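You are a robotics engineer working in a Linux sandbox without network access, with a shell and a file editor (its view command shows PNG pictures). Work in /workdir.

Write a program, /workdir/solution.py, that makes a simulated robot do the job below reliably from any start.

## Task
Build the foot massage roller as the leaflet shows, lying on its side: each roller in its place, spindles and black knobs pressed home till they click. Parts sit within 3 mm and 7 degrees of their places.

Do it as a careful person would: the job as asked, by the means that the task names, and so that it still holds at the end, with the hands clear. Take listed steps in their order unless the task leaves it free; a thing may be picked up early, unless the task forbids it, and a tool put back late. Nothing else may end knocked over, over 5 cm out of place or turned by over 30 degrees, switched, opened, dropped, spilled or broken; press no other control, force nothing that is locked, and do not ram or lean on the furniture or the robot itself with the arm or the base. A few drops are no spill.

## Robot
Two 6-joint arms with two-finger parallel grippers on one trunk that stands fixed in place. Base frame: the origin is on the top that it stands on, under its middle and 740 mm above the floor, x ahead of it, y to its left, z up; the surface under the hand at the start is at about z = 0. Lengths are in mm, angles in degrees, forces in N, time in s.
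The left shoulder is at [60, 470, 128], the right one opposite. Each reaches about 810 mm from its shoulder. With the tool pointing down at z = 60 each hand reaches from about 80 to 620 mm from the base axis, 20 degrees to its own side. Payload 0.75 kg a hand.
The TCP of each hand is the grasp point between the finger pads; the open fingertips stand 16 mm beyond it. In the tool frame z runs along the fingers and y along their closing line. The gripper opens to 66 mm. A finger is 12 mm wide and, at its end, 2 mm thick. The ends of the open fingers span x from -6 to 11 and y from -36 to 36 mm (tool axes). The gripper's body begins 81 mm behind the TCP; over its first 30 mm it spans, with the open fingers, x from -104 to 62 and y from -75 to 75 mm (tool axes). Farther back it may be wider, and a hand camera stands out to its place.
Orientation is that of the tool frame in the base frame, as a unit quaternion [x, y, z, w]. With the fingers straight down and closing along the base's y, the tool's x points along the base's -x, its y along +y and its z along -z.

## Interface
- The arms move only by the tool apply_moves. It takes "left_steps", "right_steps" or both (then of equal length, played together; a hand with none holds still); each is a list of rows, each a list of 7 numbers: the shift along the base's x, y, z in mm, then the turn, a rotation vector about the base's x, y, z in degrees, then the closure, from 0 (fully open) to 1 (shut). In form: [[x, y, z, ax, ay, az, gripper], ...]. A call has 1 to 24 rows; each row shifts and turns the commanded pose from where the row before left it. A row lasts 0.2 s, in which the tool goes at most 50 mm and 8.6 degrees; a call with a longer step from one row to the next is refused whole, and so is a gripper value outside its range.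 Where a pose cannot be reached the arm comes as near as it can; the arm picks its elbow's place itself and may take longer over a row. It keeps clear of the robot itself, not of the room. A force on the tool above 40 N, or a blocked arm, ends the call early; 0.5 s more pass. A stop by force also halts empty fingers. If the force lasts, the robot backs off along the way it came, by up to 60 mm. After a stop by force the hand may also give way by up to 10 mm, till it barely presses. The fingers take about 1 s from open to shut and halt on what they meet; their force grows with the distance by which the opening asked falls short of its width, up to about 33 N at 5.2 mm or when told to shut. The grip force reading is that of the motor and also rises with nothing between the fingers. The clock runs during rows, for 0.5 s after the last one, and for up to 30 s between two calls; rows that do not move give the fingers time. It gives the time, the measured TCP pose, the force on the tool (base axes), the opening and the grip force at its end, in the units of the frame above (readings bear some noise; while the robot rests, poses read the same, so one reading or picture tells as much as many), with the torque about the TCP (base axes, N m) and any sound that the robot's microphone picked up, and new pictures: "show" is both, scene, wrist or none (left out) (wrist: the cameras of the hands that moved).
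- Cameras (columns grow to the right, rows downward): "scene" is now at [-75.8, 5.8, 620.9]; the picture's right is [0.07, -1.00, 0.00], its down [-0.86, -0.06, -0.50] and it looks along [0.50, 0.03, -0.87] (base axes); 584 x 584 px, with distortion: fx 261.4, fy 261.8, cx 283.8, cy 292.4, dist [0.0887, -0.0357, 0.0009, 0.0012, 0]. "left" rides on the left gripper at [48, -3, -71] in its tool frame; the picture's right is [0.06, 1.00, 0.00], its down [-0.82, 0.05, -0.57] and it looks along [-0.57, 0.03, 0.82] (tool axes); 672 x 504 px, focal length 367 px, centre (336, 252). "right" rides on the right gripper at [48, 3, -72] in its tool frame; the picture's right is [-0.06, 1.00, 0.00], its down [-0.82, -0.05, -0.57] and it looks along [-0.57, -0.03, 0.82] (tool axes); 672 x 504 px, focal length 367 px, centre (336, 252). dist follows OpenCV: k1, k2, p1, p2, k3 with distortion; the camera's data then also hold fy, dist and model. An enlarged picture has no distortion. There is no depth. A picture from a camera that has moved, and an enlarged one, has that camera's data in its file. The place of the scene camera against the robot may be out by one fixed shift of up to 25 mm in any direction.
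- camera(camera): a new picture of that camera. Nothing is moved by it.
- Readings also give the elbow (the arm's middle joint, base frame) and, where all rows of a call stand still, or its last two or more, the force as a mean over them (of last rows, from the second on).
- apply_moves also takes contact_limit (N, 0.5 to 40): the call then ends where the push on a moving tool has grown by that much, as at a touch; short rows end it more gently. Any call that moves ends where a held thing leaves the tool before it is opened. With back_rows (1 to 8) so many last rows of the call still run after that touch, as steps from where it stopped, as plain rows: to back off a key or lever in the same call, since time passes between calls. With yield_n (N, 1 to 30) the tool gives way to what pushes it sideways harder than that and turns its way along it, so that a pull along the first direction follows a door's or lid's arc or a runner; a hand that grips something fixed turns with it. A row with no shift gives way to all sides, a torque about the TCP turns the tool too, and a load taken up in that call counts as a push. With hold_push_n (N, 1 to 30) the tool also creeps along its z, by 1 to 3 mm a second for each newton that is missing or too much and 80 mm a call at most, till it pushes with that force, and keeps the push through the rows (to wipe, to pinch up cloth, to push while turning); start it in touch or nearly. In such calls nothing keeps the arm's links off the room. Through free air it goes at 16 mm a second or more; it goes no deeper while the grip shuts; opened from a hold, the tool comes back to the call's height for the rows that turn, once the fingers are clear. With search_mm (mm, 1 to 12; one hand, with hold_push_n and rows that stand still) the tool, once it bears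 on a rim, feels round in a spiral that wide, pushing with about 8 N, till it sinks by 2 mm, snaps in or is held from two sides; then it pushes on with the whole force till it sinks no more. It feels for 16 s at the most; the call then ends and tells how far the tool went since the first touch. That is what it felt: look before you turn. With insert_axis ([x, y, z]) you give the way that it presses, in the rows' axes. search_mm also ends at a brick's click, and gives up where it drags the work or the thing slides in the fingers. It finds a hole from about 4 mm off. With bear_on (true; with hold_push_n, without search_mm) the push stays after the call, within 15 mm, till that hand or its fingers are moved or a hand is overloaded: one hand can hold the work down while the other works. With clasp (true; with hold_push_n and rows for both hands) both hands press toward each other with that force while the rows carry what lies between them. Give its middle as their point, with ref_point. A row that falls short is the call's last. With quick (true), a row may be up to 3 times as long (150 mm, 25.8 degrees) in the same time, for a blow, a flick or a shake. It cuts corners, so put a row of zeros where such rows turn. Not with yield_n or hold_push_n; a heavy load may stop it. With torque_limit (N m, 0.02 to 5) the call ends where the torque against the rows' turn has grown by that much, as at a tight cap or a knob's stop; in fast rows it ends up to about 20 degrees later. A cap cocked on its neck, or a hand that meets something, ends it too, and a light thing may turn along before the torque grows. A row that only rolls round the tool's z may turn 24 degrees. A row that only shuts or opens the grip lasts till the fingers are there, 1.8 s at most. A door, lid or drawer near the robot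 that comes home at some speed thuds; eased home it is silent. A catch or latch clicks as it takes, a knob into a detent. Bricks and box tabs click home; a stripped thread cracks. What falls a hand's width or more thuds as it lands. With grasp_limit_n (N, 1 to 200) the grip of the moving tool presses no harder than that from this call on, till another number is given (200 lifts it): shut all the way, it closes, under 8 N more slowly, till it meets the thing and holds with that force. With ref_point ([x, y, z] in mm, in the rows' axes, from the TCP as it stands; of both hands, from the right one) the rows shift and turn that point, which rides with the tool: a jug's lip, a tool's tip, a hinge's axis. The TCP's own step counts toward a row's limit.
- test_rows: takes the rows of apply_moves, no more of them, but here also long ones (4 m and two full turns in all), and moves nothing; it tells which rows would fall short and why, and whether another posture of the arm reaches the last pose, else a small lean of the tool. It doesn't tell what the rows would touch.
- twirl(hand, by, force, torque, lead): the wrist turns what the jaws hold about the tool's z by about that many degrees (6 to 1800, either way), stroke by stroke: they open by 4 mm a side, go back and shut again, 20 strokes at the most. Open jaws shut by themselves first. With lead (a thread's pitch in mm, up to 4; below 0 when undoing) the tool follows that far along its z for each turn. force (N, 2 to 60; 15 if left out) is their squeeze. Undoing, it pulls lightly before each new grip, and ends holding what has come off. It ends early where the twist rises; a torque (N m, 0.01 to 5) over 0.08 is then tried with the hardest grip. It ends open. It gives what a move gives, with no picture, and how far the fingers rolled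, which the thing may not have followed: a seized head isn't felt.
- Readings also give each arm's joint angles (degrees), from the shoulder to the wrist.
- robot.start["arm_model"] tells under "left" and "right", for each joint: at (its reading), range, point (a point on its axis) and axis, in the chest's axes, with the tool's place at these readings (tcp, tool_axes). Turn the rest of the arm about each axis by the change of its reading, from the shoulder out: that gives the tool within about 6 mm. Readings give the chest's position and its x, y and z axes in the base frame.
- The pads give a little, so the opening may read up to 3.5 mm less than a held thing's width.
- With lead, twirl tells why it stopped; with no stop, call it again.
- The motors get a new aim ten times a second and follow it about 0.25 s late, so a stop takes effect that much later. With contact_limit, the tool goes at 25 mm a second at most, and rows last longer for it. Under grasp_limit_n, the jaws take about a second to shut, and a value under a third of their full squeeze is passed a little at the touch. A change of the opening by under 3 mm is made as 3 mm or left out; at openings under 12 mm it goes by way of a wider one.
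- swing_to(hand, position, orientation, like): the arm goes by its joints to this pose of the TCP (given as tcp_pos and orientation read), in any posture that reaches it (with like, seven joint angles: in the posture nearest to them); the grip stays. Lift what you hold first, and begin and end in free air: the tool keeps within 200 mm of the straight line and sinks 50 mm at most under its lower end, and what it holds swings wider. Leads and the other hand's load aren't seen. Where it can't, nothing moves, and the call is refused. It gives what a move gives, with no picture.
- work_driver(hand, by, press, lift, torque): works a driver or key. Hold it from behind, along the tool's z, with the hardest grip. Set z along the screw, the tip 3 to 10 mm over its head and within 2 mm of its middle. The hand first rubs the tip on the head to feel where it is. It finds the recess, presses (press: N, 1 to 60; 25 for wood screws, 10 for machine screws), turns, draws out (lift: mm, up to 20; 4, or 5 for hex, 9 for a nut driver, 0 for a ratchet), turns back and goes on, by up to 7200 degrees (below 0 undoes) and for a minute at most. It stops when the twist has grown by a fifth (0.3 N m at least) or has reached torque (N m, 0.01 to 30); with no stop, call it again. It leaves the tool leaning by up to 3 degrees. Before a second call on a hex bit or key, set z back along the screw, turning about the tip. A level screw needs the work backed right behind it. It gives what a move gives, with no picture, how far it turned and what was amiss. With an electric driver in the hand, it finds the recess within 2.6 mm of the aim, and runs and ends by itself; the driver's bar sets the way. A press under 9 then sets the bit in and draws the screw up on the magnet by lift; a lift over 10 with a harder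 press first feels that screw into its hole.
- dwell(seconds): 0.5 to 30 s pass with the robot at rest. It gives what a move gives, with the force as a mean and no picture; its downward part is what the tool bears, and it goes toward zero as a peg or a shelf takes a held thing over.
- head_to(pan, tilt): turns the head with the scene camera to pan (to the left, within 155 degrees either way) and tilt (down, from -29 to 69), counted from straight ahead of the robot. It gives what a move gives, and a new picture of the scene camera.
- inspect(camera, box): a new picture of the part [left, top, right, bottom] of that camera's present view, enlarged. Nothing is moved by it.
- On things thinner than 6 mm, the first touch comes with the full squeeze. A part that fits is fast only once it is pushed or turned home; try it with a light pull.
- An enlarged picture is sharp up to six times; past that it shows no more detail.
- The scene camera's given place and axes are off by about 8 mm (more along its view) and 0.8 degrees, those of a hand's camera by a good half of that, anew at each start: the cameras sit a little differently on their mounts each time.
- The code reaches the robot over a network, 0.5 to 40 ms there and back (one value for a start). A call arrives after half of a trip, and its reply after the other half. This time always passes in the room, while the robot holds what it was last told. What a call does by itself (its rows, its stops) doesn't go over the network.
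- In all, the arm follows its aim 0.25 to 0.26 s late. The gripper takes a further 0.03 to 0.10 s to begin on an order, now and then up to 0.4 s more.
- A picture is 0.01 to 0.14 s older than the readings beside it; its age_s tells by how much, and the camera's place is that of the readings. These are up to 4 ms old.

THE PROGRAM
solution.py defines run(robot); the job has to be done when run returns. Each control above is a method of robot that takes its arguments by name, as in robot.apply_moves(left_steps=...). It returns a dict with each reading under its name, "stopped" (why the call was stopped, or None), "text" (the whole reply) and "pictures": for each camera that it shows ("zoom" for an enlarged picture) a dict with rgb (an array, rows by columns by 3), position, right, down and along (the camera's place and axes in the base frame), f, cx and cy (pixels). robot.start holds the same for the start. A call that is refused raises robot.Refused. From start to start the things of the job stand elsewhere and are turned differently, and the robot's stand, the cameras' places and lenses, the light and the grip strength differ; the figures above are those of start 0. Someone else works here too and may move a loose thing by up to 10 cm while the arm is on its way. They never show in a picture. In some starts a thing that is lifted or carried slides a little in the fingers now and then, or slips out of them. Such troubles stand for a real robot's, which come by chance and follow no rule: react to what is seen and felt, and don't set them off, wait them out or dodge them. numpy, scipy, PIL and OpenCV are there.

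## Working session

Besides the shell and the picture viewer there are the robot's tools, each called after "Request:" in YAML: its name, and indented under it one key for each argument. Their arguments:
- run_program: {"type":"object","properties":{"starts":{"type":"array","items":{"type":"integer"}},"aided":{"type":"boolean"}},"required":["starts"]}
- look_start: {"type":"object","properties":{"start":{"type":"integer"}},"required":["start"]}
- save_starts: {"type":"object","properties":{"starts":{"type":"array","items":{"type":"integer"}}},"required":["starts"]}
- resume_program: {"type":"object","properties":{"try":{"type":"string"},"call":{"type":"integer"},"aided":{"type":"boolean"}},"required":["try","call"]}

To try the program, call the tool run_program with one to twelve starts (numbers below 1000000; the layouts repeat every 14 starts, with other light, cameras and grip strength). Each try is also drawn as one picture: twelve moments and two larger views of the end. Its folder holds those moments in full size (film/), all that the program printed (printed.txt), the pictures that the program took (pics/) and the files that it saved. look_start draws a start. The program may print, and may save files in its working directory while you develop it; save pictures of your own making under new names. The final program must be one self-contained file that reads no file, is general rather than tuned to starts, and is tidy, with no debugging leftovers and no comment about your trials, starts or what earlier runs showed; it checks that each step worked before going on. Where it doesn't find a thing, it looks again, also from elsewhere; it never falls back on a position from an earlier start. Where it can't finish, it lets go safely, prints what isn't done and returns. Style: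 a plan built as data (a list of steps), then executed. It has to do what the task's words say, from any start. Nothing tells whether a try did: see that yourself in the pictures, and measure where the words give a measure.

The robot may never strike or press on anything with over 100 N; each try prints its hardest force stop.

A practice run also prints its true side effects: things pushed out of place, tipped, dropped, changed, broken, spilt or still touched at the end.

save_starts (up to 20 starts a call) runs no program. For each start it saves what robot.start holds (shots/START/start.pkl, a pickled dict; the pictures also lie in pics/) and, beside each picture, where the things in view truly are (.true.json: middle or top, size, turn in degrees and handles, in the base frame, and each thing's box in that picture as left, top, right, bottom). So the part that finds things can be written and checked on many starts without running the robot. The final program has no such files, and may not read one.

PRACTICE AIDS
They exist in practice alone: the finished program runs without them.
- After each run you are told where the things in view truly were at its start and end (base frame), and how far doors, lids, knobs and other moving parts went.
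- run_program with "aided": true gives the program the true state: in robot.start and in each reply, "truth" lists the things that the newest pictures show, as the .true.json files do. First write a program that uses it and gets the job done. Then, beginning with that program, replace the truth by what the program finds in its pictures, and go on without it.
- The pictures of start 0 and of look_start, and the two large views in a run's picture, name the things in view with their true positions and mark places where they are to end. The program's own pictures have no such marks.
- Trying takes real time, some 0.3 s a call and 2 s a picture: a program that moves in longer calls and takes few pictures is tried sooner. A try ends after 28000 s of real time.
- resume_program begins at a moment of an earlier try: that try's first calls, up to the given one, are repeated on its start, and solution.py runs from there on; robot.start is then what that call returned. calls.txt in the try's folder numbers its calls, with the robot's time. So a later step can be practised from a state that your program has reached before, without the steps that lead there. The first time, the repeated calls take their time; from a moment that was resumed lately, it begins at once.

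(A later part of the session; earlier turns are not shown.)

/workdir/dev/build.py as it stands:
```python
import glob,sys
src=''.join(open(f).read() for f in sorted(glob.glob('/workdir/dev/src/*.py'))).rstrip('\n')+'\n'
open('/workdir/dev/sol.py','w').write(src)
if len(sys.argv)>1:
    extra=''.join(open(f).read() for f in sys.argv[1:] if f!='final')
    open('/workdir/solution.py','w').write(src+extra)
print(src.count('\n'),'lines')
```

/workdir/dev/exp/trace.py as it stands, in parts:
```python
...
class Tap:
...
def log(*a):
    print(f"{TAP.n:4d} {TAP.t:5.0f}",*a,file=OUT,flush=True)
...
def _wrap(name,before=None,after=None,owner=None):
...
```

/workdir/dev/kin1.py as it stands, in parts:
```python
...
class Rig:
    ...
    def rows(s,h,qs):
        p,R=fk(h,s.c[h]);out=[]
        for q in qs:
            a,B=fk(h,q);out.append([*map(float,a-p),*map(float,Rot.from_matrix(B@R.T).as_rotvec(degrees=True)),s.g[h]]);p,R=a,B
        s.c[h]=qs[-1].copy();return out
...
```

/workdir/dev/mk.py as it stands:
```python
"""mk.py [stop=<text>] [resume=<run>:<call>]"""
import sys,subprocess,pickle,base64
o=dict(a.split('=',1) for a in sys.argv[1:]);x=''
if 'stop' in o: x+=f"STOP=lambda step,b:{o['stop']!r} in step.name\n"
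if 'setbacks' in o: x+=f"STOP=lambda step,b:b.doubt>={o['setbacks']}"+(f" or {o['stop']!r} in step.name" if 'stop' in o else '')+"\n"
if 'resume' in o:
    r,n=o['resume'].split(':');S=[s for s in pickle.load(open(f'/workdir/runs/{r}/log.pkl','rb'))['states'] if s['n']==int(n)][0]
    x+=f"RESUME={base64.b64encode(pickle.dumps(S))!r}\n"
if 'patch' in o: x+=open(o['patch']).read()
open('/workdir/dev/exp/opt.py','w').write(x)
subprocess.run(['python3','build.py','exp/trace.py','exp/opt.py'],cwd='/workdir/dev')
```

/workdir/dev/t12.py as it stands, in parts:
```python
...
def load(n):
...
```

```bash
cd /workdir/dev; grep -v "settled\|dip \|wiggle" ../runs/046_start90/trace.txt | cut -c1-170 | head -70
```

```text
 393     0     measure_piece ribbed roller e0.08 c0.00 s1.00 d[-0.5  0.2 -0.1][-0. -0.  0.]
 393     0   survey 16 missing {'ribbed roller': 1} lying [] cheek [272.2  46.5  -0.1] pieces 5
 393     0 STEP the ribbed roller of layer 1 on spindle 2 (cpu 2 mem 212)
 396   578   look_around ribbed roller [(array([227.1,  68.6,  17. ]), np.False_)]
 396   578   SETBACK no way is found to move the part
 396   578   SHOVE left [227.1  31.   12.8] [227.1 179.   12.8] z[ 0.2  0.1 -1. ]
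 410   610     measure_piece ribbed roller e0.09 c0.00 s1.00 d[-0.3 -0.1 -0.1][ 0. -0.  0.]
 410   610   survey 17 missing {} lying ['ribbed roller'] cheek [272.2  46.5  -0.1] pieces 5
 410   610 STEP the ribbed roller of layer 1 on spindle 2 (cpu 8 mem 217)
 410   610   SETBACK no way is found to move the part
 410   610   SHOVE left [250.8 207.   12.8] [194.8 192.   12.8] z[-0.1  0.  -1. ]
 422   635     measure_piece ribbed roller e0.06 c0.00 s1.00 d[-0.2 -0.2 -0.1][ 0. -0.  0.]
 422   635   survey 17 missing {} lying ['ribbed roller'] cheek [272.2  46.4  -0.1] pieces 5
 422   635 STEP the ribbed roller of layer 1 on spindle 2 (cpu 13 mem 222)
 422   635   move ribbed roller [176.4 186.4  17. ] LYING left tilt75 J[-68.5  13.1 114.8   0.   66.7   4.8] -> None [190.9 199.9  17. ]
 426   654     spot ribbed roller e0.74 c0.75 s1.00 d[-0.   0.8 -0.7][-0.  -0.   0.4]
 429   658     spot ribbed roller e0.69 c0.80 s1.00 d[-0.3  0.1 -0.5][ 0.   0.  -0.1]
 433   663    took gap 30.4
 437   670     measure_load ribbed roller e0.78 c0.90 s0.69 d[-0.1  0.   0.5][ 0.8 -0.9 -0. ]
 440   674    lowered miss[ 0.  -0.2  0.3 -0.5 -0.  -0.3] F1.9 J[-55.1   2.6 131.  -24.7  46.7 -87.1]
 448   684     measure_piece ribbed roller e0.09 c0.00 s1.00 d[-0.1 -0.4 -0. ][ 0. -0. -0.]
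 448   684   survey 17 missing {} lying ['ribbed roller'] cheek [272.2  46.4  -0.1] pieces 5
 448   684 STEP the ribbed roller of layer 1 on spindle 2 (cpu 26 mem 222)
 448   684   move ribbed roller [177.7 186.6  17. ] LYING left tilt61 J[-46.5   4.2 133.3 -43.1  48.8 -66.3] -> dark cheek [279.   71.   15.9]
 452   703     spot ribbed roller e0.73 c0.62 s1.00 d[ 0.4  0.9 -0.4][-0.1  0.1 -1.5]
 454   706     spot ribbed roller e0.76 c0.77 s1.00 d[-0.3  0.4 -0.9][ 0.1 -0.1 -0.1]
 457   710    took gap 30.4
 462   722     measure_load ribbed roller e0.76 c0.55 s0.61 d[ 0.1  0.5 -1.1][ 0.8 -0.2 -0. ]
 462   722     measure_host dark cheek e0.91 c0.92 s0.23 d[-0.2 -0.7  0.2][ 0. -0.  0.]
 468   728    enter True miss[-0.7 -0.7  6.  -1.4 -0.1  1.3] F1.8
 469   728     measure_load ribbed roller e0.72 c0.57 s0.61 d[-0.1 -0.   0.1][-0.7 -0.1  0. ]
 472   734    lowered miss[ 0.7  0.2  0.3  0.3 -0.3  0.1] F3.9 J[-41.9  10.  126.2 -98.   44.6 124.8]
 481   746     measure_piece ribbed roller e0.69 c0.91 s1.00 d[-0.4 -0.1 -0.1][ 0.1 -0.  -0. ]
 481   746   survey 16 missing {} lying [] cheek [272.5  46.1  -0.1] pieces 6
 481   746 STEP the spool roller of layer 1 on spindle 3 (cpu 41 mem 222)
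```

```bash
cd /workdir/dev; cat > exp/drop.py <<'E'

_DROP=dict(armed=False,rnd=None,p=0.25,count=0)
def _arm_drop(r,arm,*a):
    if _DROP['rnd'] is None: _DROP['rnd']=np.random.default_rng(int(abs(arm.errors[0])*1e7))
    _DROP['armed']=_DROP['rnd'].random()<_DROP['p'] and arm.load.kind!='dark cheek' and _DROP['count']<6
    _DROP['rows']=int(_DROP['rnd'].integers(4,22))
_wrap('take',after=_arm_drop)
def _disarm(*a,**k): _DROP['armed']=False
_wrap('measure_load',before=_disarm)
_ga=Tap.__getattr__
def _getattr(s,name):
    f=_ga(s,name)
    if name!='apply_moves': return f
    def g(**k):
        if not _DROP['armed']: return f(**k)
        key=[x for x in k if x.endswith('_steps')][0];rows=k[key]
        if len(rows)-1<=_DROP['rows']:
            _DROP['rows']-=len(rows);_DROP['rows']=max(_DROP['rows'],0);return f(**k)
        n=_DROP['rows'];rows=[list(r) for r in rows[:n+3]]
        for r in rows[n:]: r[6]=0.0
        _DROP['armed']=False;_DROP['count']+=1
        r=f(**{key:rows});log('  DROP at',r[key[:-6]+'_tcp_pos']);f(**{key:[[0,0,0,0,0,0,0.0]]*4})
        r=dict(f(**{key:[[0,0,0,0,0,0,1.0]]*3}));r['stopped']='dropped';return r
    return g
Tap.__getattr__=_getattr
E
python3 mk.py setbacks=9 patch=exp/drop.py
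```

```text
2177 lines
```

Request:
run_program:
  starts: [96,97,98,99,100,101,102,103,104,105,106,107]

```text
start 96: the program ran to its end; ended at 1565 s after 1077 calls; force stops 0; side effects: none; picture: runs/047_start96/film.png
truly, at the start (base frame, mm): dark cheek middle [234.0, -39.0, 8.0], turned -105.0 degrees; pale cheek middle [116.0, -11.0, 7.0], turned -76.0 degrees; ball roller middle [230.0, 110.0, 18.0], turned -76.0 degrees; ribbed roller middle [99.0, 166.0, 18.0], turned -109.0 degrees; ball roller middle [48.0, 230.0, 18.0], turned -84.0 degrees; ribbed roller middle [339.0, -67.0, 18.0], turned -54.0 degrees; studded roller middle [135.0, 257.0, 18.0], turned -54.0 degrees; ribbed roller middle [320.0, 126.0, 18.0], turned -92.0 degrees; spool roller middle [24.0, -126.0, 27.0], turned -87.0 degrees; spool roller middle [4.0, -244.0, 27.0], turned -90.0 degrees; studded roller middle [139.0, -158.0, 18.0], turned -94.0 degrees; ball roller middle [225.0, -213.0, 18.0], turned -104.0 degrees; studded roller middle [83.0, -269.0, 18.0], turned -124.0 degrees; wooden spindle middle [307.0, 323.0, 78.0], turned -70.0 degrees; end knob middle [172.0, -223.0, 10.0], turned -67.0 degrees; wooden spindle middle [322.0, 282.0, 78.0], turned -70.0 degrees
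truly, at the end (base frame, mm): dark cheek middle [232.0, -42.0, 8.0], turned -103.0 degrees; pale cheek middle [231.0, -42.0, 131.0], turned -103.0 degrees; ball roller middle [253.0, 30.0, 34.0], turned 7.0 degrees; ribbed roller middle [245.0, -19.0, 106.0], turned -37.0 degrees; ball roller middle [252.0, 30.0, 106.0], turned 0.0 degrees; ribbed roller middle [245.0, -20.0, 34.0], turned 29.0 degrees; studded roller middle [246.0, -19.0, 70.0], turned 19.0 degrees; ribbed roller middle [253.0, 30.0, 70.0], turned -54.0 degrees; spool roller middle [235.0, -69.0, 43.0], turned -81.0 degrees; spool roller middle [235.0, -68.0, 97.0], turned -122.0 degrees; studded roller middle [219.0, -116.0, 34.0], turned -140.0 degrees; ball roller middle [219.0, -116.0, 70.0], turned -80.0 degrees; studded roller middle [218.0, -116.0, 106.0], turned 159.0 degrees; end knob middle [218.0, -116.0, 148.0], turned -88.0 degrees; end knob middle [246.0, -19.0, 148.0], turned 17.0 degrees; end knob middle [252.0, 30.0, 148.0], turned -16.0 degrees
the ball roller of layer 1 on spindle 1: the ball roller slipped out of the fingers
The foot massage roller is built.

start 97: the program ran to its end; ended at 1731 s after 1221 calls; force stops 0; side effects: none; picture: runs/047_start97/film.png
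truly, at the start (base frame, mm): dark cheek middle [146.0, -2.0, 8.0], turned 88.0 degrees; pale cheek middle [253.0, -5.0, 7.0], turned 107.0 degrees; ball roller middle [127.0, -222.0, 18.0], turned 109.0 degrees; ribbed roller middle [236.0, -148.0, 18.0], turned 56.0 degrees; ball roller middle [252.0, -278.0, 18.0], turned 90.0 degrees; ribbed roller middle [193.0, 182.0, 18.0], turned 120.0 degrees; studded roller middle [306.0, -218.0, 18.0], turned 98.0 degrees; ribbed roller middle [77.0, -55.0, 18.0], turned 94.0 degrees; spool roller middle [358.0, 80.0, 27.0], turned 95.0 degrees; spool roller middle [245.0, 332.0, 27.0], turned 123.0 degrees; studded roller middle [98.0, 272.0, 18.0], turned 80.0 degrees; ball roller middle [126.0, 153.0, 18.0], turned 125.0 degrees; studded roller middle [236.0, 254.0, 18.0], turned 121.0 degrees; wooden spindle middle [40.0, -256.0, 78.0], turned 90.0 degrees; end knob middle [75.0, 80.0, 10.0], turned 63.0 degrees; wooden spindle middle [40.0, -212.0, 78.0], turned 90.0 degrees
truly, at the end (base frame, mm): dark cheek middle [241.0, -4.0, 8.0], turned 78.0 degrees; pale cheek middle [241.0, -4.0, 131.0], turned 78.0 degrees; ball roller middle [222.0, -76.0, 106.0], turned 27.0 degrees; ribbed roller middle [222.0, -76.0, 70.0], turned -170.0 degrees; ball roller middle [223.0, -76.0, 34.0], turned 128.0 degrees; ribbed roller middle [228.0, -26.0, 106.0], turned 154.0 degrees; studded roller middle [228.0, -26.0, 70.0], turned 113.0 degrees; ribbed roller middle [228.0, -26.0, 34.0], turned 95.0 degrees; spool roller middle [237.0, 23.0, 43.0], turned 40.0 degrees; spool roller middle [237.0, 22.0, 97.0], turned 26.0 degrees; studded roller middle [252.0, 71.0, 106.0], turned 136.0 degrees; ball roller middle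 [253.0, 70.0, 70.0], turned -171.0 degrees; studded roller middle [254.0, 71.0, 34.0], turned 92.0 degrees; end knob middle [222.0, -76.0, 148.0], turned 87.0 degrees; end knob middle [253.0, 71.0, 148.0], turned 172.0 degrees; end knob middle [228.0, -26.0, 148.0], turned 147.0 degrees
the ball roller of layer 1 on spindle 1: the ball roller slipped out of the fingers
the ribbed roller of layer 1 on spindle 2: the ribbed roller slipped out of the fingers
the ribbed roller of layer 1 on spindle 2: the ribbed roller is no longer where it was
The foot massage roller is built.

start 98: the program ran to its end; ended at 605 s after 342 calls; force stops 0; side effects: none; picture: runs/047_start98/film.png
truly, at the start (base frame, mm): dark cheek middle [242.0, 9.0, 8.0], turned -96.0 degrees; pale cheek middle [130.0, 3.0, 7.0], turned -86.0 degrees; ball roller middle [153.0, 160.0, 18.0], turned -69.0 degrees; ribbed roller middle [81.0, 200.0, 18.0], turned -96.0 degrees; ball roller middle [183.0, 381.0, 18.0], turned -92.0 degrees; ribbed roller middle [235.0, -130.0, 18.0], turned -108.0 degrees; studded roller middle [55.0, 262.0, 18.0], turned -114.0 degrees; ribbed roller middle [248.0, 189.0, 18.0], turned -68.0 degrees; spool roller middle [99.0, -160.0, 27.0], turned -112.0 degrees; spool roller middle [127.0, -300.0, 27.0], turned -117.0 degrees; studded roller middle [-15.0, -129.0, 18.0], turned -88.0 degrees; ball roller middle [251.0, -198.0, 18.0], turned -98.0 degrees; studded roller middle [183.0, -234.0, 18.0], turned -85.0 degrees; wooden spindle middle [349.0, 325.0, 78.0], turned -94.0 degrees; end knob middle [352.0, -104.0, 10.0], turned -111.0 degrees; wooden spindle middle [346.0, 281.0, 78.0], turned -94.0 degrees
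truly, at the end (base frame, mm): dark cheek middle [241.0, 10.0, 8.0], turned -96.0 degrees; pale cheek middle [353.0, 31.0, 7.0], turned -99.0 degrees; ball roller middle [153.0, 160.0, 18.0], turned -69.0 degrees; ribbed roller middle [81.0, 200.0, 18.0], turned -96.0 degrees; ball roller middle [183.0, 381.0, 18.0], turned -92.0 degrees; ribbed roller middle [235.0, -130.0, 18.0], turned -108.0 degrees; studded roller middle [55.0, 262.0, 18.0], turned -114.0 degrees; ribbed roller middle [248.0, 189.0, 18.0], turned -68.0 degrees; spool roller middle [99.0, -160.0, 27.0], turned -112.0 degrees; spool roller middle [127.0, -300.0, 27.0], turned -117.0 degrees; studded roller middle [-15.0, -129.0, 18.0], turned -88.0 degrees; ball roller middle [251.0, -198.0, 18.0], turned -98.0 degrees; studded roller middle [183.0, -234.0, 18.0], turned -85.0 degrees; wooden spindle middle [237.0, -65.0, 76.0], turned -103.0 degrees; end knob middle [352.0, -104.0, 10.0], turned -111.0 degrees; wooden spindle middle [252.0, 34.0, 76.0], turned -174.0 degrees
laying out the parts: the pale cheek slipped out of the fingers
spindle 3: the spindle slipped out of the fingers
spindle 3: no way is found to move the part
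spindle 3: no way is found to move the part
spindle 3: no way is found to move the part
spindle 3: no way is found to move the part
spindle 3: no way is found to move the part
spindle 2: no way is found to move the part
spindle 2: no way is found to move the part
spindle 2: no way is found to move the part
spindle 2: no way is found to move the part
spindle 2: no way is found to move the part
spindle 2: no way is found to move the part
spindle 1: no way is found to move the part
spindle 1: no way is found to move the part
spindle 1: no way is found to move the part
spindle 1: no way is found to move the part
spindle 1: no way is found to move the part
spindle 1: no way is found to move the part
spindle 1: no way is found to move the part
spindle 1: no way is found to move the part
spindle 1: no way is found to move the part
halted

start 99: the program ran to its end; ended at 1943 s after 1267 calls; force stops 0; side effects: none; picture: runs/047_start99/film.png
truly, at the start (base frame, mm): dark cheek middle [234.0, -5.0, 8.0], turned -96.0 degrees; pale cheek middle [97.0, 17.0, 7.0], turned -93.0 degrees; ball roller middle [110.0, 186.0, 18.0], turned -108.0 degrees; ribbed roller middle [207.0, 135.0, 18.0], turned -69.0 degrees; ball roller middle [122.0, 342.0, 18.0], turned -106.0 degrees; ribbed roller middle [232.0, -159.0, 18.0], turned -125.0 degrees; studded roller middle [133.0, 274.0, 18.0], turned -88.0 degrees; ribbed roller middle [209.0, 206.0, 18.0], turned -101.0 degrees; spool roller middle [96.0, -164.0, 27.0], turned -81.0 degrees; spool roller middle [17.0, -277.0, 27.0], turned -117.0 degrees; studded roller middle [10.0, -111.0, 18.0], turned -114.0 degrees; ball roller middle [190.0, -235.0, 18.0], turned -101.0 degrees; studded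 roller middle [181.0, -322.0, 18.0], turned -88.0 degrees; wooden spindle middle [299.0, 300.0, 78.0], turned -80.0 degrees; end knob middle [368.0, -61.0, 10.0], turned -115.0 degrees; wooden spindle middle [306.0, 257.0, 78.0], turned -80.0 degrees
truly, at the end (base frame, mm): dark cheek middle [313.0, -41.0, 8.0], turned -92.0 degrees; pale cheek middle [313.0, -41.0, 131.0], turned -92.0 degrees; ball roller middle [320.0, 34.0, 34.0], turned -64.0 degrees; ribbed roller middle [320.0, 33.0, 70.0], turned 14.0 degrees; ball roller middle [320.0, 33.0, 106.0], turned -19.0 degrees; ribbed roller middle [322.0, -17.0, 34.0], turned -44.0 degrees; studded roller middle [322.0, -17.0, 70.0], turned -7.0 degrees; ribbed roller middle [323.0, -17.0, 106.0], turned -39.0 degrees; spool roller middle [321.0, -67.0, 43.0], turned -162.0 degrees; spool roller middle [320.0, -67.0, 97.0], turned 150.0 degrees; studded roller middle [313.0, -116.0, 106.0], turned -174.0 degrees; ball roller middle [314.0, -116.0, 70.0], turned -79.0 degrees; studded roller middle [314.0, -117.0, 34.0], turned -119.0 degrees; end knob middle [322.0, -17.0, 148.0], turned -9.0 degrees; end knob middle [319.0, 33.0, 148.0], turned -172.0 degrees; end knob middle [321.0, -67.0, 148.0], turned -57.0 degrees
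laying out the parts: the knob slipped out of the fingers
spindle 2: the spindle slipped out of the fingers
spindle 2: no way is found to move the part
spindle 2: no way is found to move the part
spindle 2: no way is found to move the part
spindle 2: no way is found to move the part
spindle 2: no way is found to move the part
knob 3: the knob slipped out of the fingers
The foot massage roller is built.

start 100: the program ran to its end; ended at 252 s after 114 calls; force stops 0; side effects: none; picture: runs/047_start100/film.png
truly, at the start (base frame, mm): dark cheek middle [198.0, 13.0, 8.0], turned -83.0 degrees; pale cheek middle [107.0, 42.0, 7.0], turned -86.0 degrees; ball roller middle [279.0, 299.0, 18.0], turned -83.0 degrees; ribbed roller middle [113.0, 208.0, 18.0], turned -92.0 degrees; ball roller middle [22.0, 303.0, 18.0], turned -117.0 degrees; ribbed roller middle [221.0, -154.0, 18.0], turned -80.0 degrees; studded roller middle [170.0, 279.0, 18.0], turned -100.0 degrees; ribbed roller middle [212.0, 157.0, 18.0], turned -67.0 degrees; spool roller middle [156.0, -137.0, 27.0], turned -83.0 degrees; spool roller middle [130.0, -323.0, 27.0], turned -114.0 degrees; studded roller middle [73.0, -242.0, 18.0], turned -89.0 degrees; ball roller middle [239.0, -224.0, 18.0], turned -72.0 degrees; studded roller middle [227.0, -342.0, 18.0], turned -82.0 degrees; wooden spindle middle [361.0, 348.0, 78.0], turned -92.0 degrees; end knob middle [339.0, -48.0, 10.0], turned -86.0 degrees; wooden spindle middle [360.0, 304.0, 78.0], turned -92.0 degrees
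truly, at the end (base frame, mm): dark cheek middle [198.0, 13.0, 8.0], turned -83.0 degrees; pale cheek middle [131.0, 56.0, 7.0], turned -67.0 degrees; ball roller middle [279.0, 299.0, 18.0], turned -83.0 degrees; ribbed roller middle [113.0, 208.0, 18.0], turned -92.0 degrees; ball roller middle [22.0, 303.0, 18.0], turned -117.0 degrees; ribbed roller middle [221.0, -154.0, 18.0], turned -80.0 degrees; studded roller middle [170.0, 279.0, 18.0], turned -100.0 degrees; ribbed roller middle [212.0, 157.0, 18.0], turned -67.0 degrees; spool roller middle [156.0, -137.0, 27.0], turned -83.0 degrees; spool roller middle [130.0, -323.0, 27.0], turned -114.0 degrees; studded roller middle [73.0, -242.0, 18.0], turned -89.0 degrees; ball roller middle [239.0, -224.0, 18.0], turned -72.0 degrees; studded roller middle [227.0, -342.0, 18.0], turned -82.0 degrees; wooden spindle middle [361.0, 348.0, 78.0], turned -92.0 degrees; end knob middle [339.0, -48.0, 10.0], turned -86.0 degrees; wooden spindle middle [360.0, 304.0, 78.0], turned -92.0 degrees
laying out the parts: the pale cheek slipped out of the fingers
laying out the parts: no way is found to move the part
laying out the parts: no way is found to move the part
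laying out the parts: no way is found to move the part
laying out the parts: no way is found to move the part
laying out the parts: no way is found to move the part
laying out the parts: no way is found to move the part
laying out the parts: no way is found to move the part
laying out the parts: no way is found to move the part
halted

start 101: the program ran to its end; ended at 2208 s after 1332 calls; force stops 0; side effects: none; picture: runs/047_start101/film.png
truly, at the start (base frame, mm): dark cheek middle [234.0, 12.0, 8.0], turned -101.0 degrees; pale cheek middle [107.0, -9.0, 7.0], turned -90.0 degrees; ball roller middle [187.0, 200.0, 18.0], turned -66.0 degrees; ribbed roller middle [85.0, 186.0, 18.0], turned -112.0 degrees; ball roller middle [231.0, 357.0, 18.0], turned -76.0 degrees; ribbed roller middle [185.0, -156.0, 18.0], turned -82.0 degrees; studded roller middle [187.0, 280.0, 18.0], turned -112.0 degrees; ribbed roller middle [264.0, 161.0, 18.0], turned -69.0 degrees; spool roller middle [69.0, -153.0, 27.0], turned -62.0 degrees; spool roller middle [41.0, -253.0, 27.0], turned -57.0 degrees; studded roller middle [147.0, -235.0, 18.0], turned -97.0 degrees; ball roller middle [244.0, -216.0, 18.0], turned -75.0 degrees; studded roller middle [201.0, -299.0, 18.0], turned -93.0 degrees; wooden spindle middle [338.0, 345.0, 78.0], turned -92.0 degrees; end knob middle [327.0, -132.0, 10.0], turned -96.0 degrees; wooden spindle middle [337.0, 301.0, 78.0], turned -92.0 degrees
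truly, at the end (base frame, mm): dark cheek middle [227.0, 23.0, 8.0], turned -101.0 degrees; pale cheek middle [226.0, 24.0, 131.0], turned -101.0 degrees; ball roller middle [246.0, 96.0, 34.0], turned -54.0 degrees; ribbed roller middle [245.0, 96.0, 70.0], turned -68.0 degrees; ball roller middle [245.0, 96.0, 106.0], turned -150.0 degrees; ribbed roller middle [240.0, 47.0, 106.0], turned -133.0 degrees; studded roller middle [240.0, 46.0, 70.0], turned -179.0 degrees; ribbed roller middle [240.0, 46.0, 34.0], turned 126.0 degrees; spool roller middle [231.0, -3.0, 43.0], turned -132.0 degrees; spool roller middle [230.0, -2.0, 97.0], turned -130.0 degrees; studded roller middle [215.0, -51.0, 34.0], turned -59.0 degrees; ball roller middle [216.0, -51.0, 70.0], turned -24.0 degrees; studded roller middle [216.0, -51.0, 106.0], turned -101.0 degrees; wooden spindle middle [215.0, -51.0, 76.0], turned -110.0 degrees; end knob middle [240.0, 46.0, 148.0], turned -139.0 degrees; end knob middle [245.0, 96.0, 148.0], turned -174.0 degrees
spindle 3: the spindle slipped out of the fingers
spindle 3: no way is found to move the part
spindle 3: no way is found to move the part
spindle 3: no way is found to move the part
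spindle 3: no way is found to move the part
the ribbed roller of layer 1 on spindle 2: the ribbed roller slipped out of the fingers
the ball roller of layer 2 on spindle 4: the ball roller slipped out of the fingers
knob 1: the knob slipped out of the fingers
knob 3: the knob slipped out of the fingers
knob 3: the knob slipped out of the fingers
knob 4: the table is not in sight
knob 4: no knob is to be seen
knob 4: no way is found to move the part
knob 4: no way is found to move the part
knob 4: no way is found to move the part
knob 4: no way is found to move the part
knob 4: no way is found to move the part
knob 4: no way is found to move the part
knob 4: no way is found to move the part
halted

start 102: the program ran to its end; ended at 1457 s after 907 calls; force stops 0; side effects: none; picture: runs/047_start102/film.png
truly, at the start (base frame, mm): dark cheek middle [124.0, 24.0, 8.0], turned 92.0 degrees; pale cheek middle [292.0, -45.0, 7.0], turned 90.0 degrees; ball roller middle [170.0, -227.0, 18.0], turned 66.0 degrees; ribbed roller middle [191.0, -50.0, 18.0], turned 82.0 degrees; ball roller middle [170.0, -301.0, 18.0], turned 121.0 degrees; ribbed roller middle [200.0, 80.0, 18.0], turned 68.0 degrees; studded roller middle [256.0, -254.0, 18.0], turned 87.0 degrees; ribbed roller middle [148.0, -126.0, 18.0], turned 96.0 degrees; spool roller middle [276.0, 178.0, 27.0], turned 116.0 degrees; spool roller middle [198.0, 361.0, 27.0], turned 75.0 degrees; studded roller middle [340.0, 234.0, 18.0], turned 92.0 degrees; ball roller middle [172.0, 183.0, 18.0], turned 84.0 degrees; studded roller middle [100.0, 326.0, 18.0], turned 87.0 degrees; wooden spindle middle [76.0, -274.0, 78.0], turned 104.0 degrees; end knob middle [19.0, 177.0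, 10.0], turned 86.0 degrees; wooden spindle middle [65.0, -231.0, 78.0], turned 104.0 degrees
truly, at the end (base frame, mm): dark cheek middle [266.0, 7.0, 8.0], turned 77.0 degrees; pale cheek middle [284.0, -181.0, 7.0], turned -21.0 degrees; ball roller middle [245.0, -65.0, 34.0], turned 64.0 degrees; ribbed roller middle [252.0, -16.0, 34.0], turned -135.0 degrees; ball roller middle [268.0, 125.0, 18.0], turned 102.0 degrees; ribbed roller middle [200.0, 79.0, 18.0], turned 68.0 degrees; studded roller middle [251.0, -16.0, 70.0], turned 93.0 degrees; ribbed roller middle [246.0, -65.0, 70.0], turned -9.0 degrees; spool roller middle [263.0, 33.0, 43.0], turned 32.0 degrees; spool roller middle [263.0, 33.0, 97.0], turned -12.0 degrees; studded roller middle [280.0, 81.0, 34.0], turned -45.0 degrees; ball roller middle [280.0, 81.0, 70.0], turned 42.0 degrees; studded roller middle [100.0, 326.0, 18.0], turned 87.0 degrees; wooden spindle middle [280.0, 80.0, 76.0], turned -30.0 degrees; end knob middle [19.0, 177.0, 10.0], turned 86.0 degrees; wooden spindle middle [263.0, 33.0, 76.0], turned 59.0 degrees
spindle 4: the spindle slipped out of the fingers
pressing home spindle 4: the spindle is not in its place
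the ball roller of layer 3 on spindle 1: the ball roller slipped out of the fingers
the ball roller of layer 3 on spindle 1: the dark cheek is not where it was
the ball roller of layer 3 on spindle 1: the ball roller is no longer where it was
the ball roller of layer 3 on spindle 1: the ball roller is no longer where it was
the ball roller of layer 3 on spindle 1: the ball roller slipped out of the fingers
the ball roller of layer 3 on spindle 1: the ball roller is no longer where it was
the ball roller of layer 3 on spindle 1: the ball roller is no longer where it was
the ball roller of layer 3 on spindle 1: the ball roller is no longer where it was
the ball roller of layer 3 on spindle 1: the ball roller is no longer where it was
halted

start 103: the program ran to its end; ended at 1590 s after 1073 calls; force stops 0; side effects: none; picture: runs/047_start103/film.png
truly, at the start (base frame, mm): dark cheek middle [225.0, -6.0, 8.0], turned -79.0 degrees; pale cheek middle [102.0, -75.0, 7.0], turned -87.0 degrees; ball roller middle [196.0, 312.0, 18.0], turned -117.0 degrees; ribbed roller middle [43.0, 124.0, 18.0], turned -71.0 degrees; ball roller middle [194.0, 214.0, 18.0], turned -95.0 degrees; ribbed roller middle [194.0, -163.0, 18.0], turned -81.0 degrees; studded roller middle [21.0, 246.0, 18.0], turned -104.0 degrees; ribbed roller middle [126.0, 188.0, 18.0], turned -75.0 degrees; spool roller middle [29.0, -111.0, 27.0], turned -79.0 degrees; spool roller middle [222.0, -355.0, 27.0], turned -114.0 degrees; studded roller middle [57.0, -229.0, 18.0], turned -99.0 degrees; ball roller middle [187.0, -238.0, 18.0], turned -80.0 degrees; studded roller middle [205.0, -296.0, 18.0], turned -72.0 degrees; wooden spindle middle [330.0, 307.0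, 78.0], turned -105.0 degrees; end knob middle [253.0, -191.0, 10.0], turned -76.0 degrees; wooden spindle middle [318.0, 265.0, 78.0], turned -105.0 degrees
truly, at the end (base frame, mm): dark cheek middle [224.0, -13.0, 8.0], turned -78.0 degrees; pale cheek middle [225.0, -13.0, 131.0], turned -78.0 degrees; ball roller middle [213.0, 61.0, 106.0], turned -146.0 degrees; ribbed roller middle [227.0, 13.0, 106.0], turned -67.0 degrees; ball roller middle [213.0, 61.0, 34.0], turned -102.0 degrees; ribbed roller middle [213.0, 61.0, 70.0], turned -113.0 degrees; studded roller middle [243.0, -85.0, 106.0], turned -30.0 degrees; ribbed roller middle [227.0, 13.0, 34.0], turned -137.0 degrees; spool roller middle [237.0, -36.0, 97.0], turned -135.0 degrees; spool roller middle [238.0, -36.0, 43.0], turned -49.0 degrees; studded roller middle [243.0, -86.0, 34.0], turned -147.0 degrees; ball roller middle [244.0, -86.0, 70.0], turned -35.0 degrees; studded roller middle [227.0, 13.0, 70.0], turned 116.0 degrees; end knob middle [212.0, 61.0, 148.0], turned -102.0 degrees; end knob middle [243.0, -86.0, 148.0], turned -114.0 degrees; end knob middle [227.0, 13.0, 148.0], turned -134.0 degrees
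the ribbed roller of layer 1 on spindle 2: the ribbed roller slipped out of the fingers
the ribbed roller of layer 1 on spindle 2: the ribbed roller slipped out of the fingers
the studded roller of layer 1 on spindle 4: the studded roller slipped out of the fingers
knob 4: the knob slipped out of the fingers
knob 4: the knob slipped out of the fingers
The foot massage roller is built.

start 104: the program ran to its end; ended at 525 s after 291 calls; force stops 0; side effects: none; picture: runs/047_start104/film.png
truly, at the start (base frame, mm): dark cheek middle [268.0, 44.0, 8.0], turned -94.0 degrees; pale cheek middle [161.0, 43.0, 7.0], turned -102.0 degrees; ball roller middle [217.0, 285.0, 18.0], turned -105.0 degrees; ribbed roller middle [66.0, 182.0, 18.0], turned -115.0 degrees; ball roller middle [23.0, 298.0, 18.0], turned -107.0 degrees; ribbed roller middle [235.0, -138.0, 18.0], turned -108.0 degrees; studded roller middle [138.0, 263.0, 18.0], turned -63.0 degrees; ribbed roller middle [180.0, 200.0, 18.0], turned -97.0 degrees; spool roller middle [8.0, -95.0, 27.0], turned -64.0 degrees; spool roller middle [156.0, -309.0, 27.0], turned -106.0 degrees; studded roller middle [126.0, -106.0, 18.0], turned -61.0 degrees; ball roller middle [205.0, -202.0, 18.0], turned -92.0 degrees; studded roller middle [105.0, -231.0, 18.0], turned -53.0 degrees; wooden spindle middle [322.0, 372.0, 78.0], turned -103.0 degrees; end knob middle [311.0, -87.0, 10.0], turned -96.0 degrees; wooden spindle middle [312.0, 329.0, 78.0], turned -103.0 degrees
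truly, at the end (base frame, mm): dark cheek middle [268.0, 43.0, 8.0], turned -94.0 degrees; pale cheek middle [161.0, 43.0, 7.0], turned -102.0 degrees; ball roller middle [217.0, 285.0, 18.0], turned -105.0 degrees; ribbed roller middle [66.0, 182.0, 18.0], turned -115.0 degrees; ball roller middle [23.0, 298.0, 18.0], turned -107.0 degrees; ribbed roller middle [235.0, -138.0, 18.0], turned -108.0 degrees; studded roller middle [138.0, 263.0, 18.0], turned -63.0 degrees; ribbed roller middle [180.0, 200.0, 18.0], turned -97.0 degrees; spool roller middle [8.0, -95.0, 27.0], turned -64.0 degrees; spool roller middle [156.0, -309.0, 27.0], turned -106.0 degrees; studded roller middle [126.0, -106.0, 18.0], turned -61.0 degrees; ball roller middle [205.0, -202.0, 18.0], turned -92.0 degrees; studded roller middle [105.0, -231.0, 18.0], turned -53.0 degrees; wooden spindle middle [275.0, 17.0, 76.0], turned -85.0 degrees; end knob middle [311.0, -87.0, 10.0], turned -96.0 degrees; wooden spindle middle [300.0, 238.0, 45.0], turned 172.0 degrees
spindle 1: the spindle slipped out of the fingers
spindle 1: no way is found to move the part
spindle 1: no way is found to move the part
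spindle 1: no way is found to move the part
spindle 1: no way is found to move the part
spindle 1: no way is found to move the part
spindle 1: no way is found to move the part
spindle 1: no way is found to move the part
spindle 1: no way is found to move the part
halted

start 105: the program ran to its end; ended at 690 s after 387 calls; force stops 0; side effects: none; picture: runs/047_start105/film.png
truly, at the start (base frame, mm): dark cheek middle [209.0, -1.0, 8.0], turned -81.0 degrees; pale cheek middle [101.0, 18.0, 7.0], turned -91.0 degrees; ball roller middle [205.0, 254.0, 18.0], turned -116.0 degrees; ribbed roller middle [65.0, 176.0, 18.0], turned -95.0 degrees; ball roller middle [30.0, 260.0, 18.0], turned -122.0 degrees; ribbed roller middle [125.0, -155.0, 18.0], turned -88.0 degrees; studded roller middle [166.0, 328.0, 18.0], turned -107.0 degrees; ribbed roller middle [211.0, 171.0, 18.0], turned -75.0 degrees; spool roller middle [27.0, -100.0, 27.0], turned -102.0 degrees; spool roller middle [-2.0, -276.0, 27.0], turned -124.0 degrees; studded roller middle [52.0, -192.0, 18.0], turned -96.0 degrees; ball roller middle [223.0, -216.0, 18.0], turned -106.0 degrees; studded roller middle [353.0, -258.0, 18.0], turned -65.0 degrees; wooden spindle middle [343.0, 213.0, 78.0], turned -107.0 degrees; end knob middle [304.0, -37.0, 10.0], turned -82.0 degrees; wooden spindle middle [330.0, 171.0, 78.0], turned -107.0 degrees
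truly, at the end (base frame, mm): dark cheek middle [210.0, -4.0, 8.0], turned -81.0 degrees; pale cheek middle [333.0, -55.0, 7.0], turned -108.0 degrees; ball roller middle [205.0, 254.0, 18.0], turned -116.0 degrees; ribbed roller middle [65.0, 176.0, 18.0], turned -95.0 degrees; ball roller middle [30.0, 260.0, 18.0], turned -122.0 degrees; ribbed roller middle [125.0, -155.0, 18.0], turned -88.0 degrees; studded roller middle [166.0, 328.0, 18.0], turned -107.0 degrees; ribbed roller middle [374.0, 324.0, 18.0], turned -33.0 degrees; spool roller middle [27.0, -100.0, 27.0], turned -102.0 degrees; spool roller middle [-2.0, -276.0, 27.0], turned -124.0 degrees; studded roller middle [52.0, -192.0, 18.0], turned -96.0 degrees; ball roller middle [223.0, -216.0, 18.0], turned -106.0 degrees; studded roller middle [353.0, -258.0, 18.0], turned -65.0 degrees; wooden spindle middle [226.0, -78.0, 76.0], turned -111.0 degrees; end knob middle [304.0, -37.0, 10.0], turned -82.0 degrees; wooden spindle middle [215.0, 22.0, 76.0], turned -120.0 degrees
laying out the parts: the pale cheek slipped out of the fingers
spindle 3: the spindle slipped out of the fingers
spindle 3: no way is found to move the part
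spindle 3: no way is found to move the part
spindle 3: the spindle slipped out of the fingers
spindle 3: no way is found to move the part
spindle 3: no way is found to move the part
spindle 2: no way is found to move the part
spindle 2: no way is found to move the part
spindle 2: no way is found to move the part
spindle 2: no way is found to move the part
spindle 2: no way is found to move the part
spindle 2: no way is found to move the part
spindle 1: no way is found to move the part
spindle 1: no way is found to move the part
spindle 1: no way is found to move the part
spindle 1: no way is found to move the part
spindle 1: no way is found to move the part
spindle 1: no way is found to move the part
spindle 1: no way is found to move the part
spindle 1: no way is found to move the part
spindle 1: no way is found to move the part
halted

start 106: the program ran to its end; ended at 1291 s after 853 calls; force stops 0; side effects: none; picture: runs/047_start106/film.png
truly, at the start (base frame, mm): dark cheek middle [268.0, 9.0, 8.0], turned -85.0 degrees; pale cheek middle [120.0, 44.0, 7.0], turned -84.0 degrees; ball roller middle [190.0, 253.0, 18.0], turned -98.0 degrees; ribbed roller middle [125.0, 189.0, 18.0], turned -97.0 degrees; ball roller middle [124.0, 348.0, 18.0], turned -73.0 degrees; ribbed roller middle [205.0, -148.0, 18.0], turned -113.0 degrees; studded roller middle [85.0, 280.0, 18.0], turned -81.0 degrees; ribbed roller middle [194.0, 188.0, 18.0], turned -105.0 degrees; spool roller middle [96.0, -119.0, 27.0], turned -69.0 degrees; spool roller middle [121.0, -337.0, 27.0], turned -59.0 degrees; studded roller middle [26.0, -198.0, 18.0], turned -101.0 degrees; ball roller middle [184.0, -235.0, 18.0], turned -86.0 degrees; studded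 roller middle [215.0, -317.0, 18.0], turned -66.0 degrees; wooden spindle middle [342.0, 302.0, 78.0], turned -117.0 degrees; end knob middle [202.0, -48.0, 10.0], turned -67.0 degrees; wooden spindle middle [322.0, 263.0, 78.0], turned -117.0 degrees
truly, at the end (base frame, mm): dark cheek middle [264.0, -2.0, 8.0], turned -85.0 degrees; pale cheek middle [178.0, -178.0, 7.0], turned -61.0 degrees; ball roller middle [261.0, 74.0, 34.0], turned -93.0 degrees; ribbed roller middle [270.0, 24.0, 34.0], turned -21.0 degrees; ball roller middle [260.0, 73.0, 106.0], turned -157.0 degrees; ribbed roller middle [261.0, 74.0, 70.0], turned -162.0 degrees; studded roller middle [270.0, 24.0, 70.0], turned 24.0 degrees; ribbed roller middle [-35.0, 111.0, 16.0], turned -38.0 degrees; spool roller middle [275.0, -26.0, 43.0], turned -134.0 degrees; spool roller middle [275.0, -26.0, 97.0], turned -158.0 degrees; studded roller middle [26.0, -198.0, 18.0], turned -101.0 degrees; ball roller middle [274.0, -75.0, 70.0], turned -50.0 degrees; studded roller middle [275.0, -75.0, 34.0], turned 5.0 degrees; wooden spindle middle [275.0, -76.0, 76.0], turned -104.0 degrees; end knob middle [335.0, -203.0, 10.0], turned -29.0 degrees; wooden spindle middle [275.0, -26.0, 76.0], turned -96.0 degrees
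the ribbed roller of layer 1 on spindle 2: the ribbed roller slipped out of the fingers
the ball roller of layer 3 on spindle 1: the ball roller slipped out of the fingers
the ribbed roller of layer 3 on spindle 2: no way is found to move the part
the ribbed roller of layer 3 on spindle 2: no way is found to move the part
the ribbed roller of layer 3 on spindle 2: no way is found to move the part
the ribbed roller of layer 3 on spindle 2: no way is found to move the part
the ribbed roller of layer 3 on spindle 2: no way is found to move the part
the ribbed roller of layer 3 on spindle 2: no way is found to move the part
the ribbed roller of layer 3 on spindle 2: no way is found to move the part
the ribbed roller of layer 3 on spindle 2: no way is found to move the part
the ribbed roller of layer 3 on spindle 2: no way is found to move the part
halted

start 107: the program ran to its end; ended at 952 s after 620 calls; force stops 0; side effects: none; picture: runs/047_start107/film.png
truly, at the start (base frame, mm): dark cheek middle [228.0, 16.0, 8.0], turned -85.0 degrees; pale cheek middle [102.0, -19.0, 7.0], turned -93.0 degrees; ball roller middle [225.0, 256.0, 18.0], turned -118.0 degrees; ribbed roller middle [131.0, 204.0, 18.0], turned -86.0 degrees; ball roller middle [35.0, 324.0, 18.0], turned -81.0 degrees; ribbed roller middle [250.0, -160.0, 18.0], turned -98.0 degrees; studded roller middle [23.0, 197.0, 18.0], turned -105.0 degrees; ribbed roller middle [99.0, 125.0, 18.0], turned -125.0 degrees; spool roller middle [72.0, -163.0, 27.0], turned -76.0 degrees; spool roller middle [52.0, -271.0, 27.0], turned -124.0 degrees; studded roller middle [134.0, -194.0, 18.0], turned -114.0 degrees; ball roller middle [249.0, -231.0, 18.0], turned -86.0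 degrees; studded roller middle [148.0, -336.0, 18.0], turned -114.0 degrees; wooden spindle middle [329.0, 299.0, 78.0], turned -94.0 degrees; end knob middle [333.0, -34.0, 10.0], turned -80.0 degrees; wooden spindle middle [326.0, 255.0, 78.0], turned -94.0 degrees
truly, at the end (base frame, mm): dark cheek middle [228.0, 18.0, 8.0], turned -84.0 degrees; pale cheek middle [244.0, 384.0, 7.0], turned -129.0 degrees; ball roller middle [225.0, 256.0, 18.0], turned -118.0 degrees; ribbed roller middle [131.0, 204.0, 18.0], turned -86.0 degrees; ball roller middle [35.0, 324.0, 18.0], turned -81.0 degrees; ribbed roller middle [250.0, -160.0, 18.0], turned -98.0 degrees; studded roller middle [23.0, 197.0, 18.0], turned -105.0 degrees; ribbed roller middle [99.0, 125.0, 18.0], turned -125.0 degrees; spool roller middle [72.0, -163.0, 27.0], turned -76.0 degrees; spool roller middle [52.0, -271.0, 27.0], turned -124.0 degrees; studded roller middle [134.0, -194.0, 18.0], turned -114.0 degrees; ball roller middle [249.0, -231.0, 18.0], turned -86.0 degrees; studded roller middle [148.0, -336.0, 18.0], turned -114.0 degrees; wooden spindle middle [239.0, -56.0, 76.0], turned -80.0 degrees; end knob middle [333.0, -34.0, 10.0], turned -80.0 degrees; wooden spindle middle [325.0, 256.0, 78.0], turned -93.0 degrees
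spindle 4: the spindle slipped out of the fingers
spindle 3: the spindle slipped out of the fingers
spindle 3: the spindle slipped out of the fingers
spindle 3: the spindle slipped out of the fingers
spindle 3: the spindle slipped out of the fingers
pressing home spindle 3: no click was heard
pressing home spindle 3: no click was heard
pressing home spindle 3: no click was heard
pressing home spindle 3: no click was heard
pressing home spindle 3: no click was heard
pressing home spindle 3: no click was heard
pressing home spindle 3: no click was heard
pressing home spindle 3: no click was heard
pressing home spindle 3: no click was heard
halted
```

```bash
cd /workdir; ls; ls runs | tail -20; wc -l dev/src/*.py
```

```text
dev
pics
runs
shots
solution.py
start0
044_start90
044_start91
044_start92
044_start93
044_start94
044_start95
045_start90
046_start90
047_start100
047_start101
047_start102
047_start103
047_start104
047_start105
047_start106
047_start107
047_start96
047_start97
047_start98
047_start99
   102 dev/src/00_head.py
   202 dev/src/10_shapes.py
   272 dev/src/20_views.py
   264 dev/src/30_arm.py
   210 dev/src/40_survey.py
   136 dev/src/50_routes.py
   112 dev/src/60_calibration.py
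   254 dev/src/70_planning.py
   269 dev/src/80_handling.py
   356 dev/src/90_job.py
  2177 total
```

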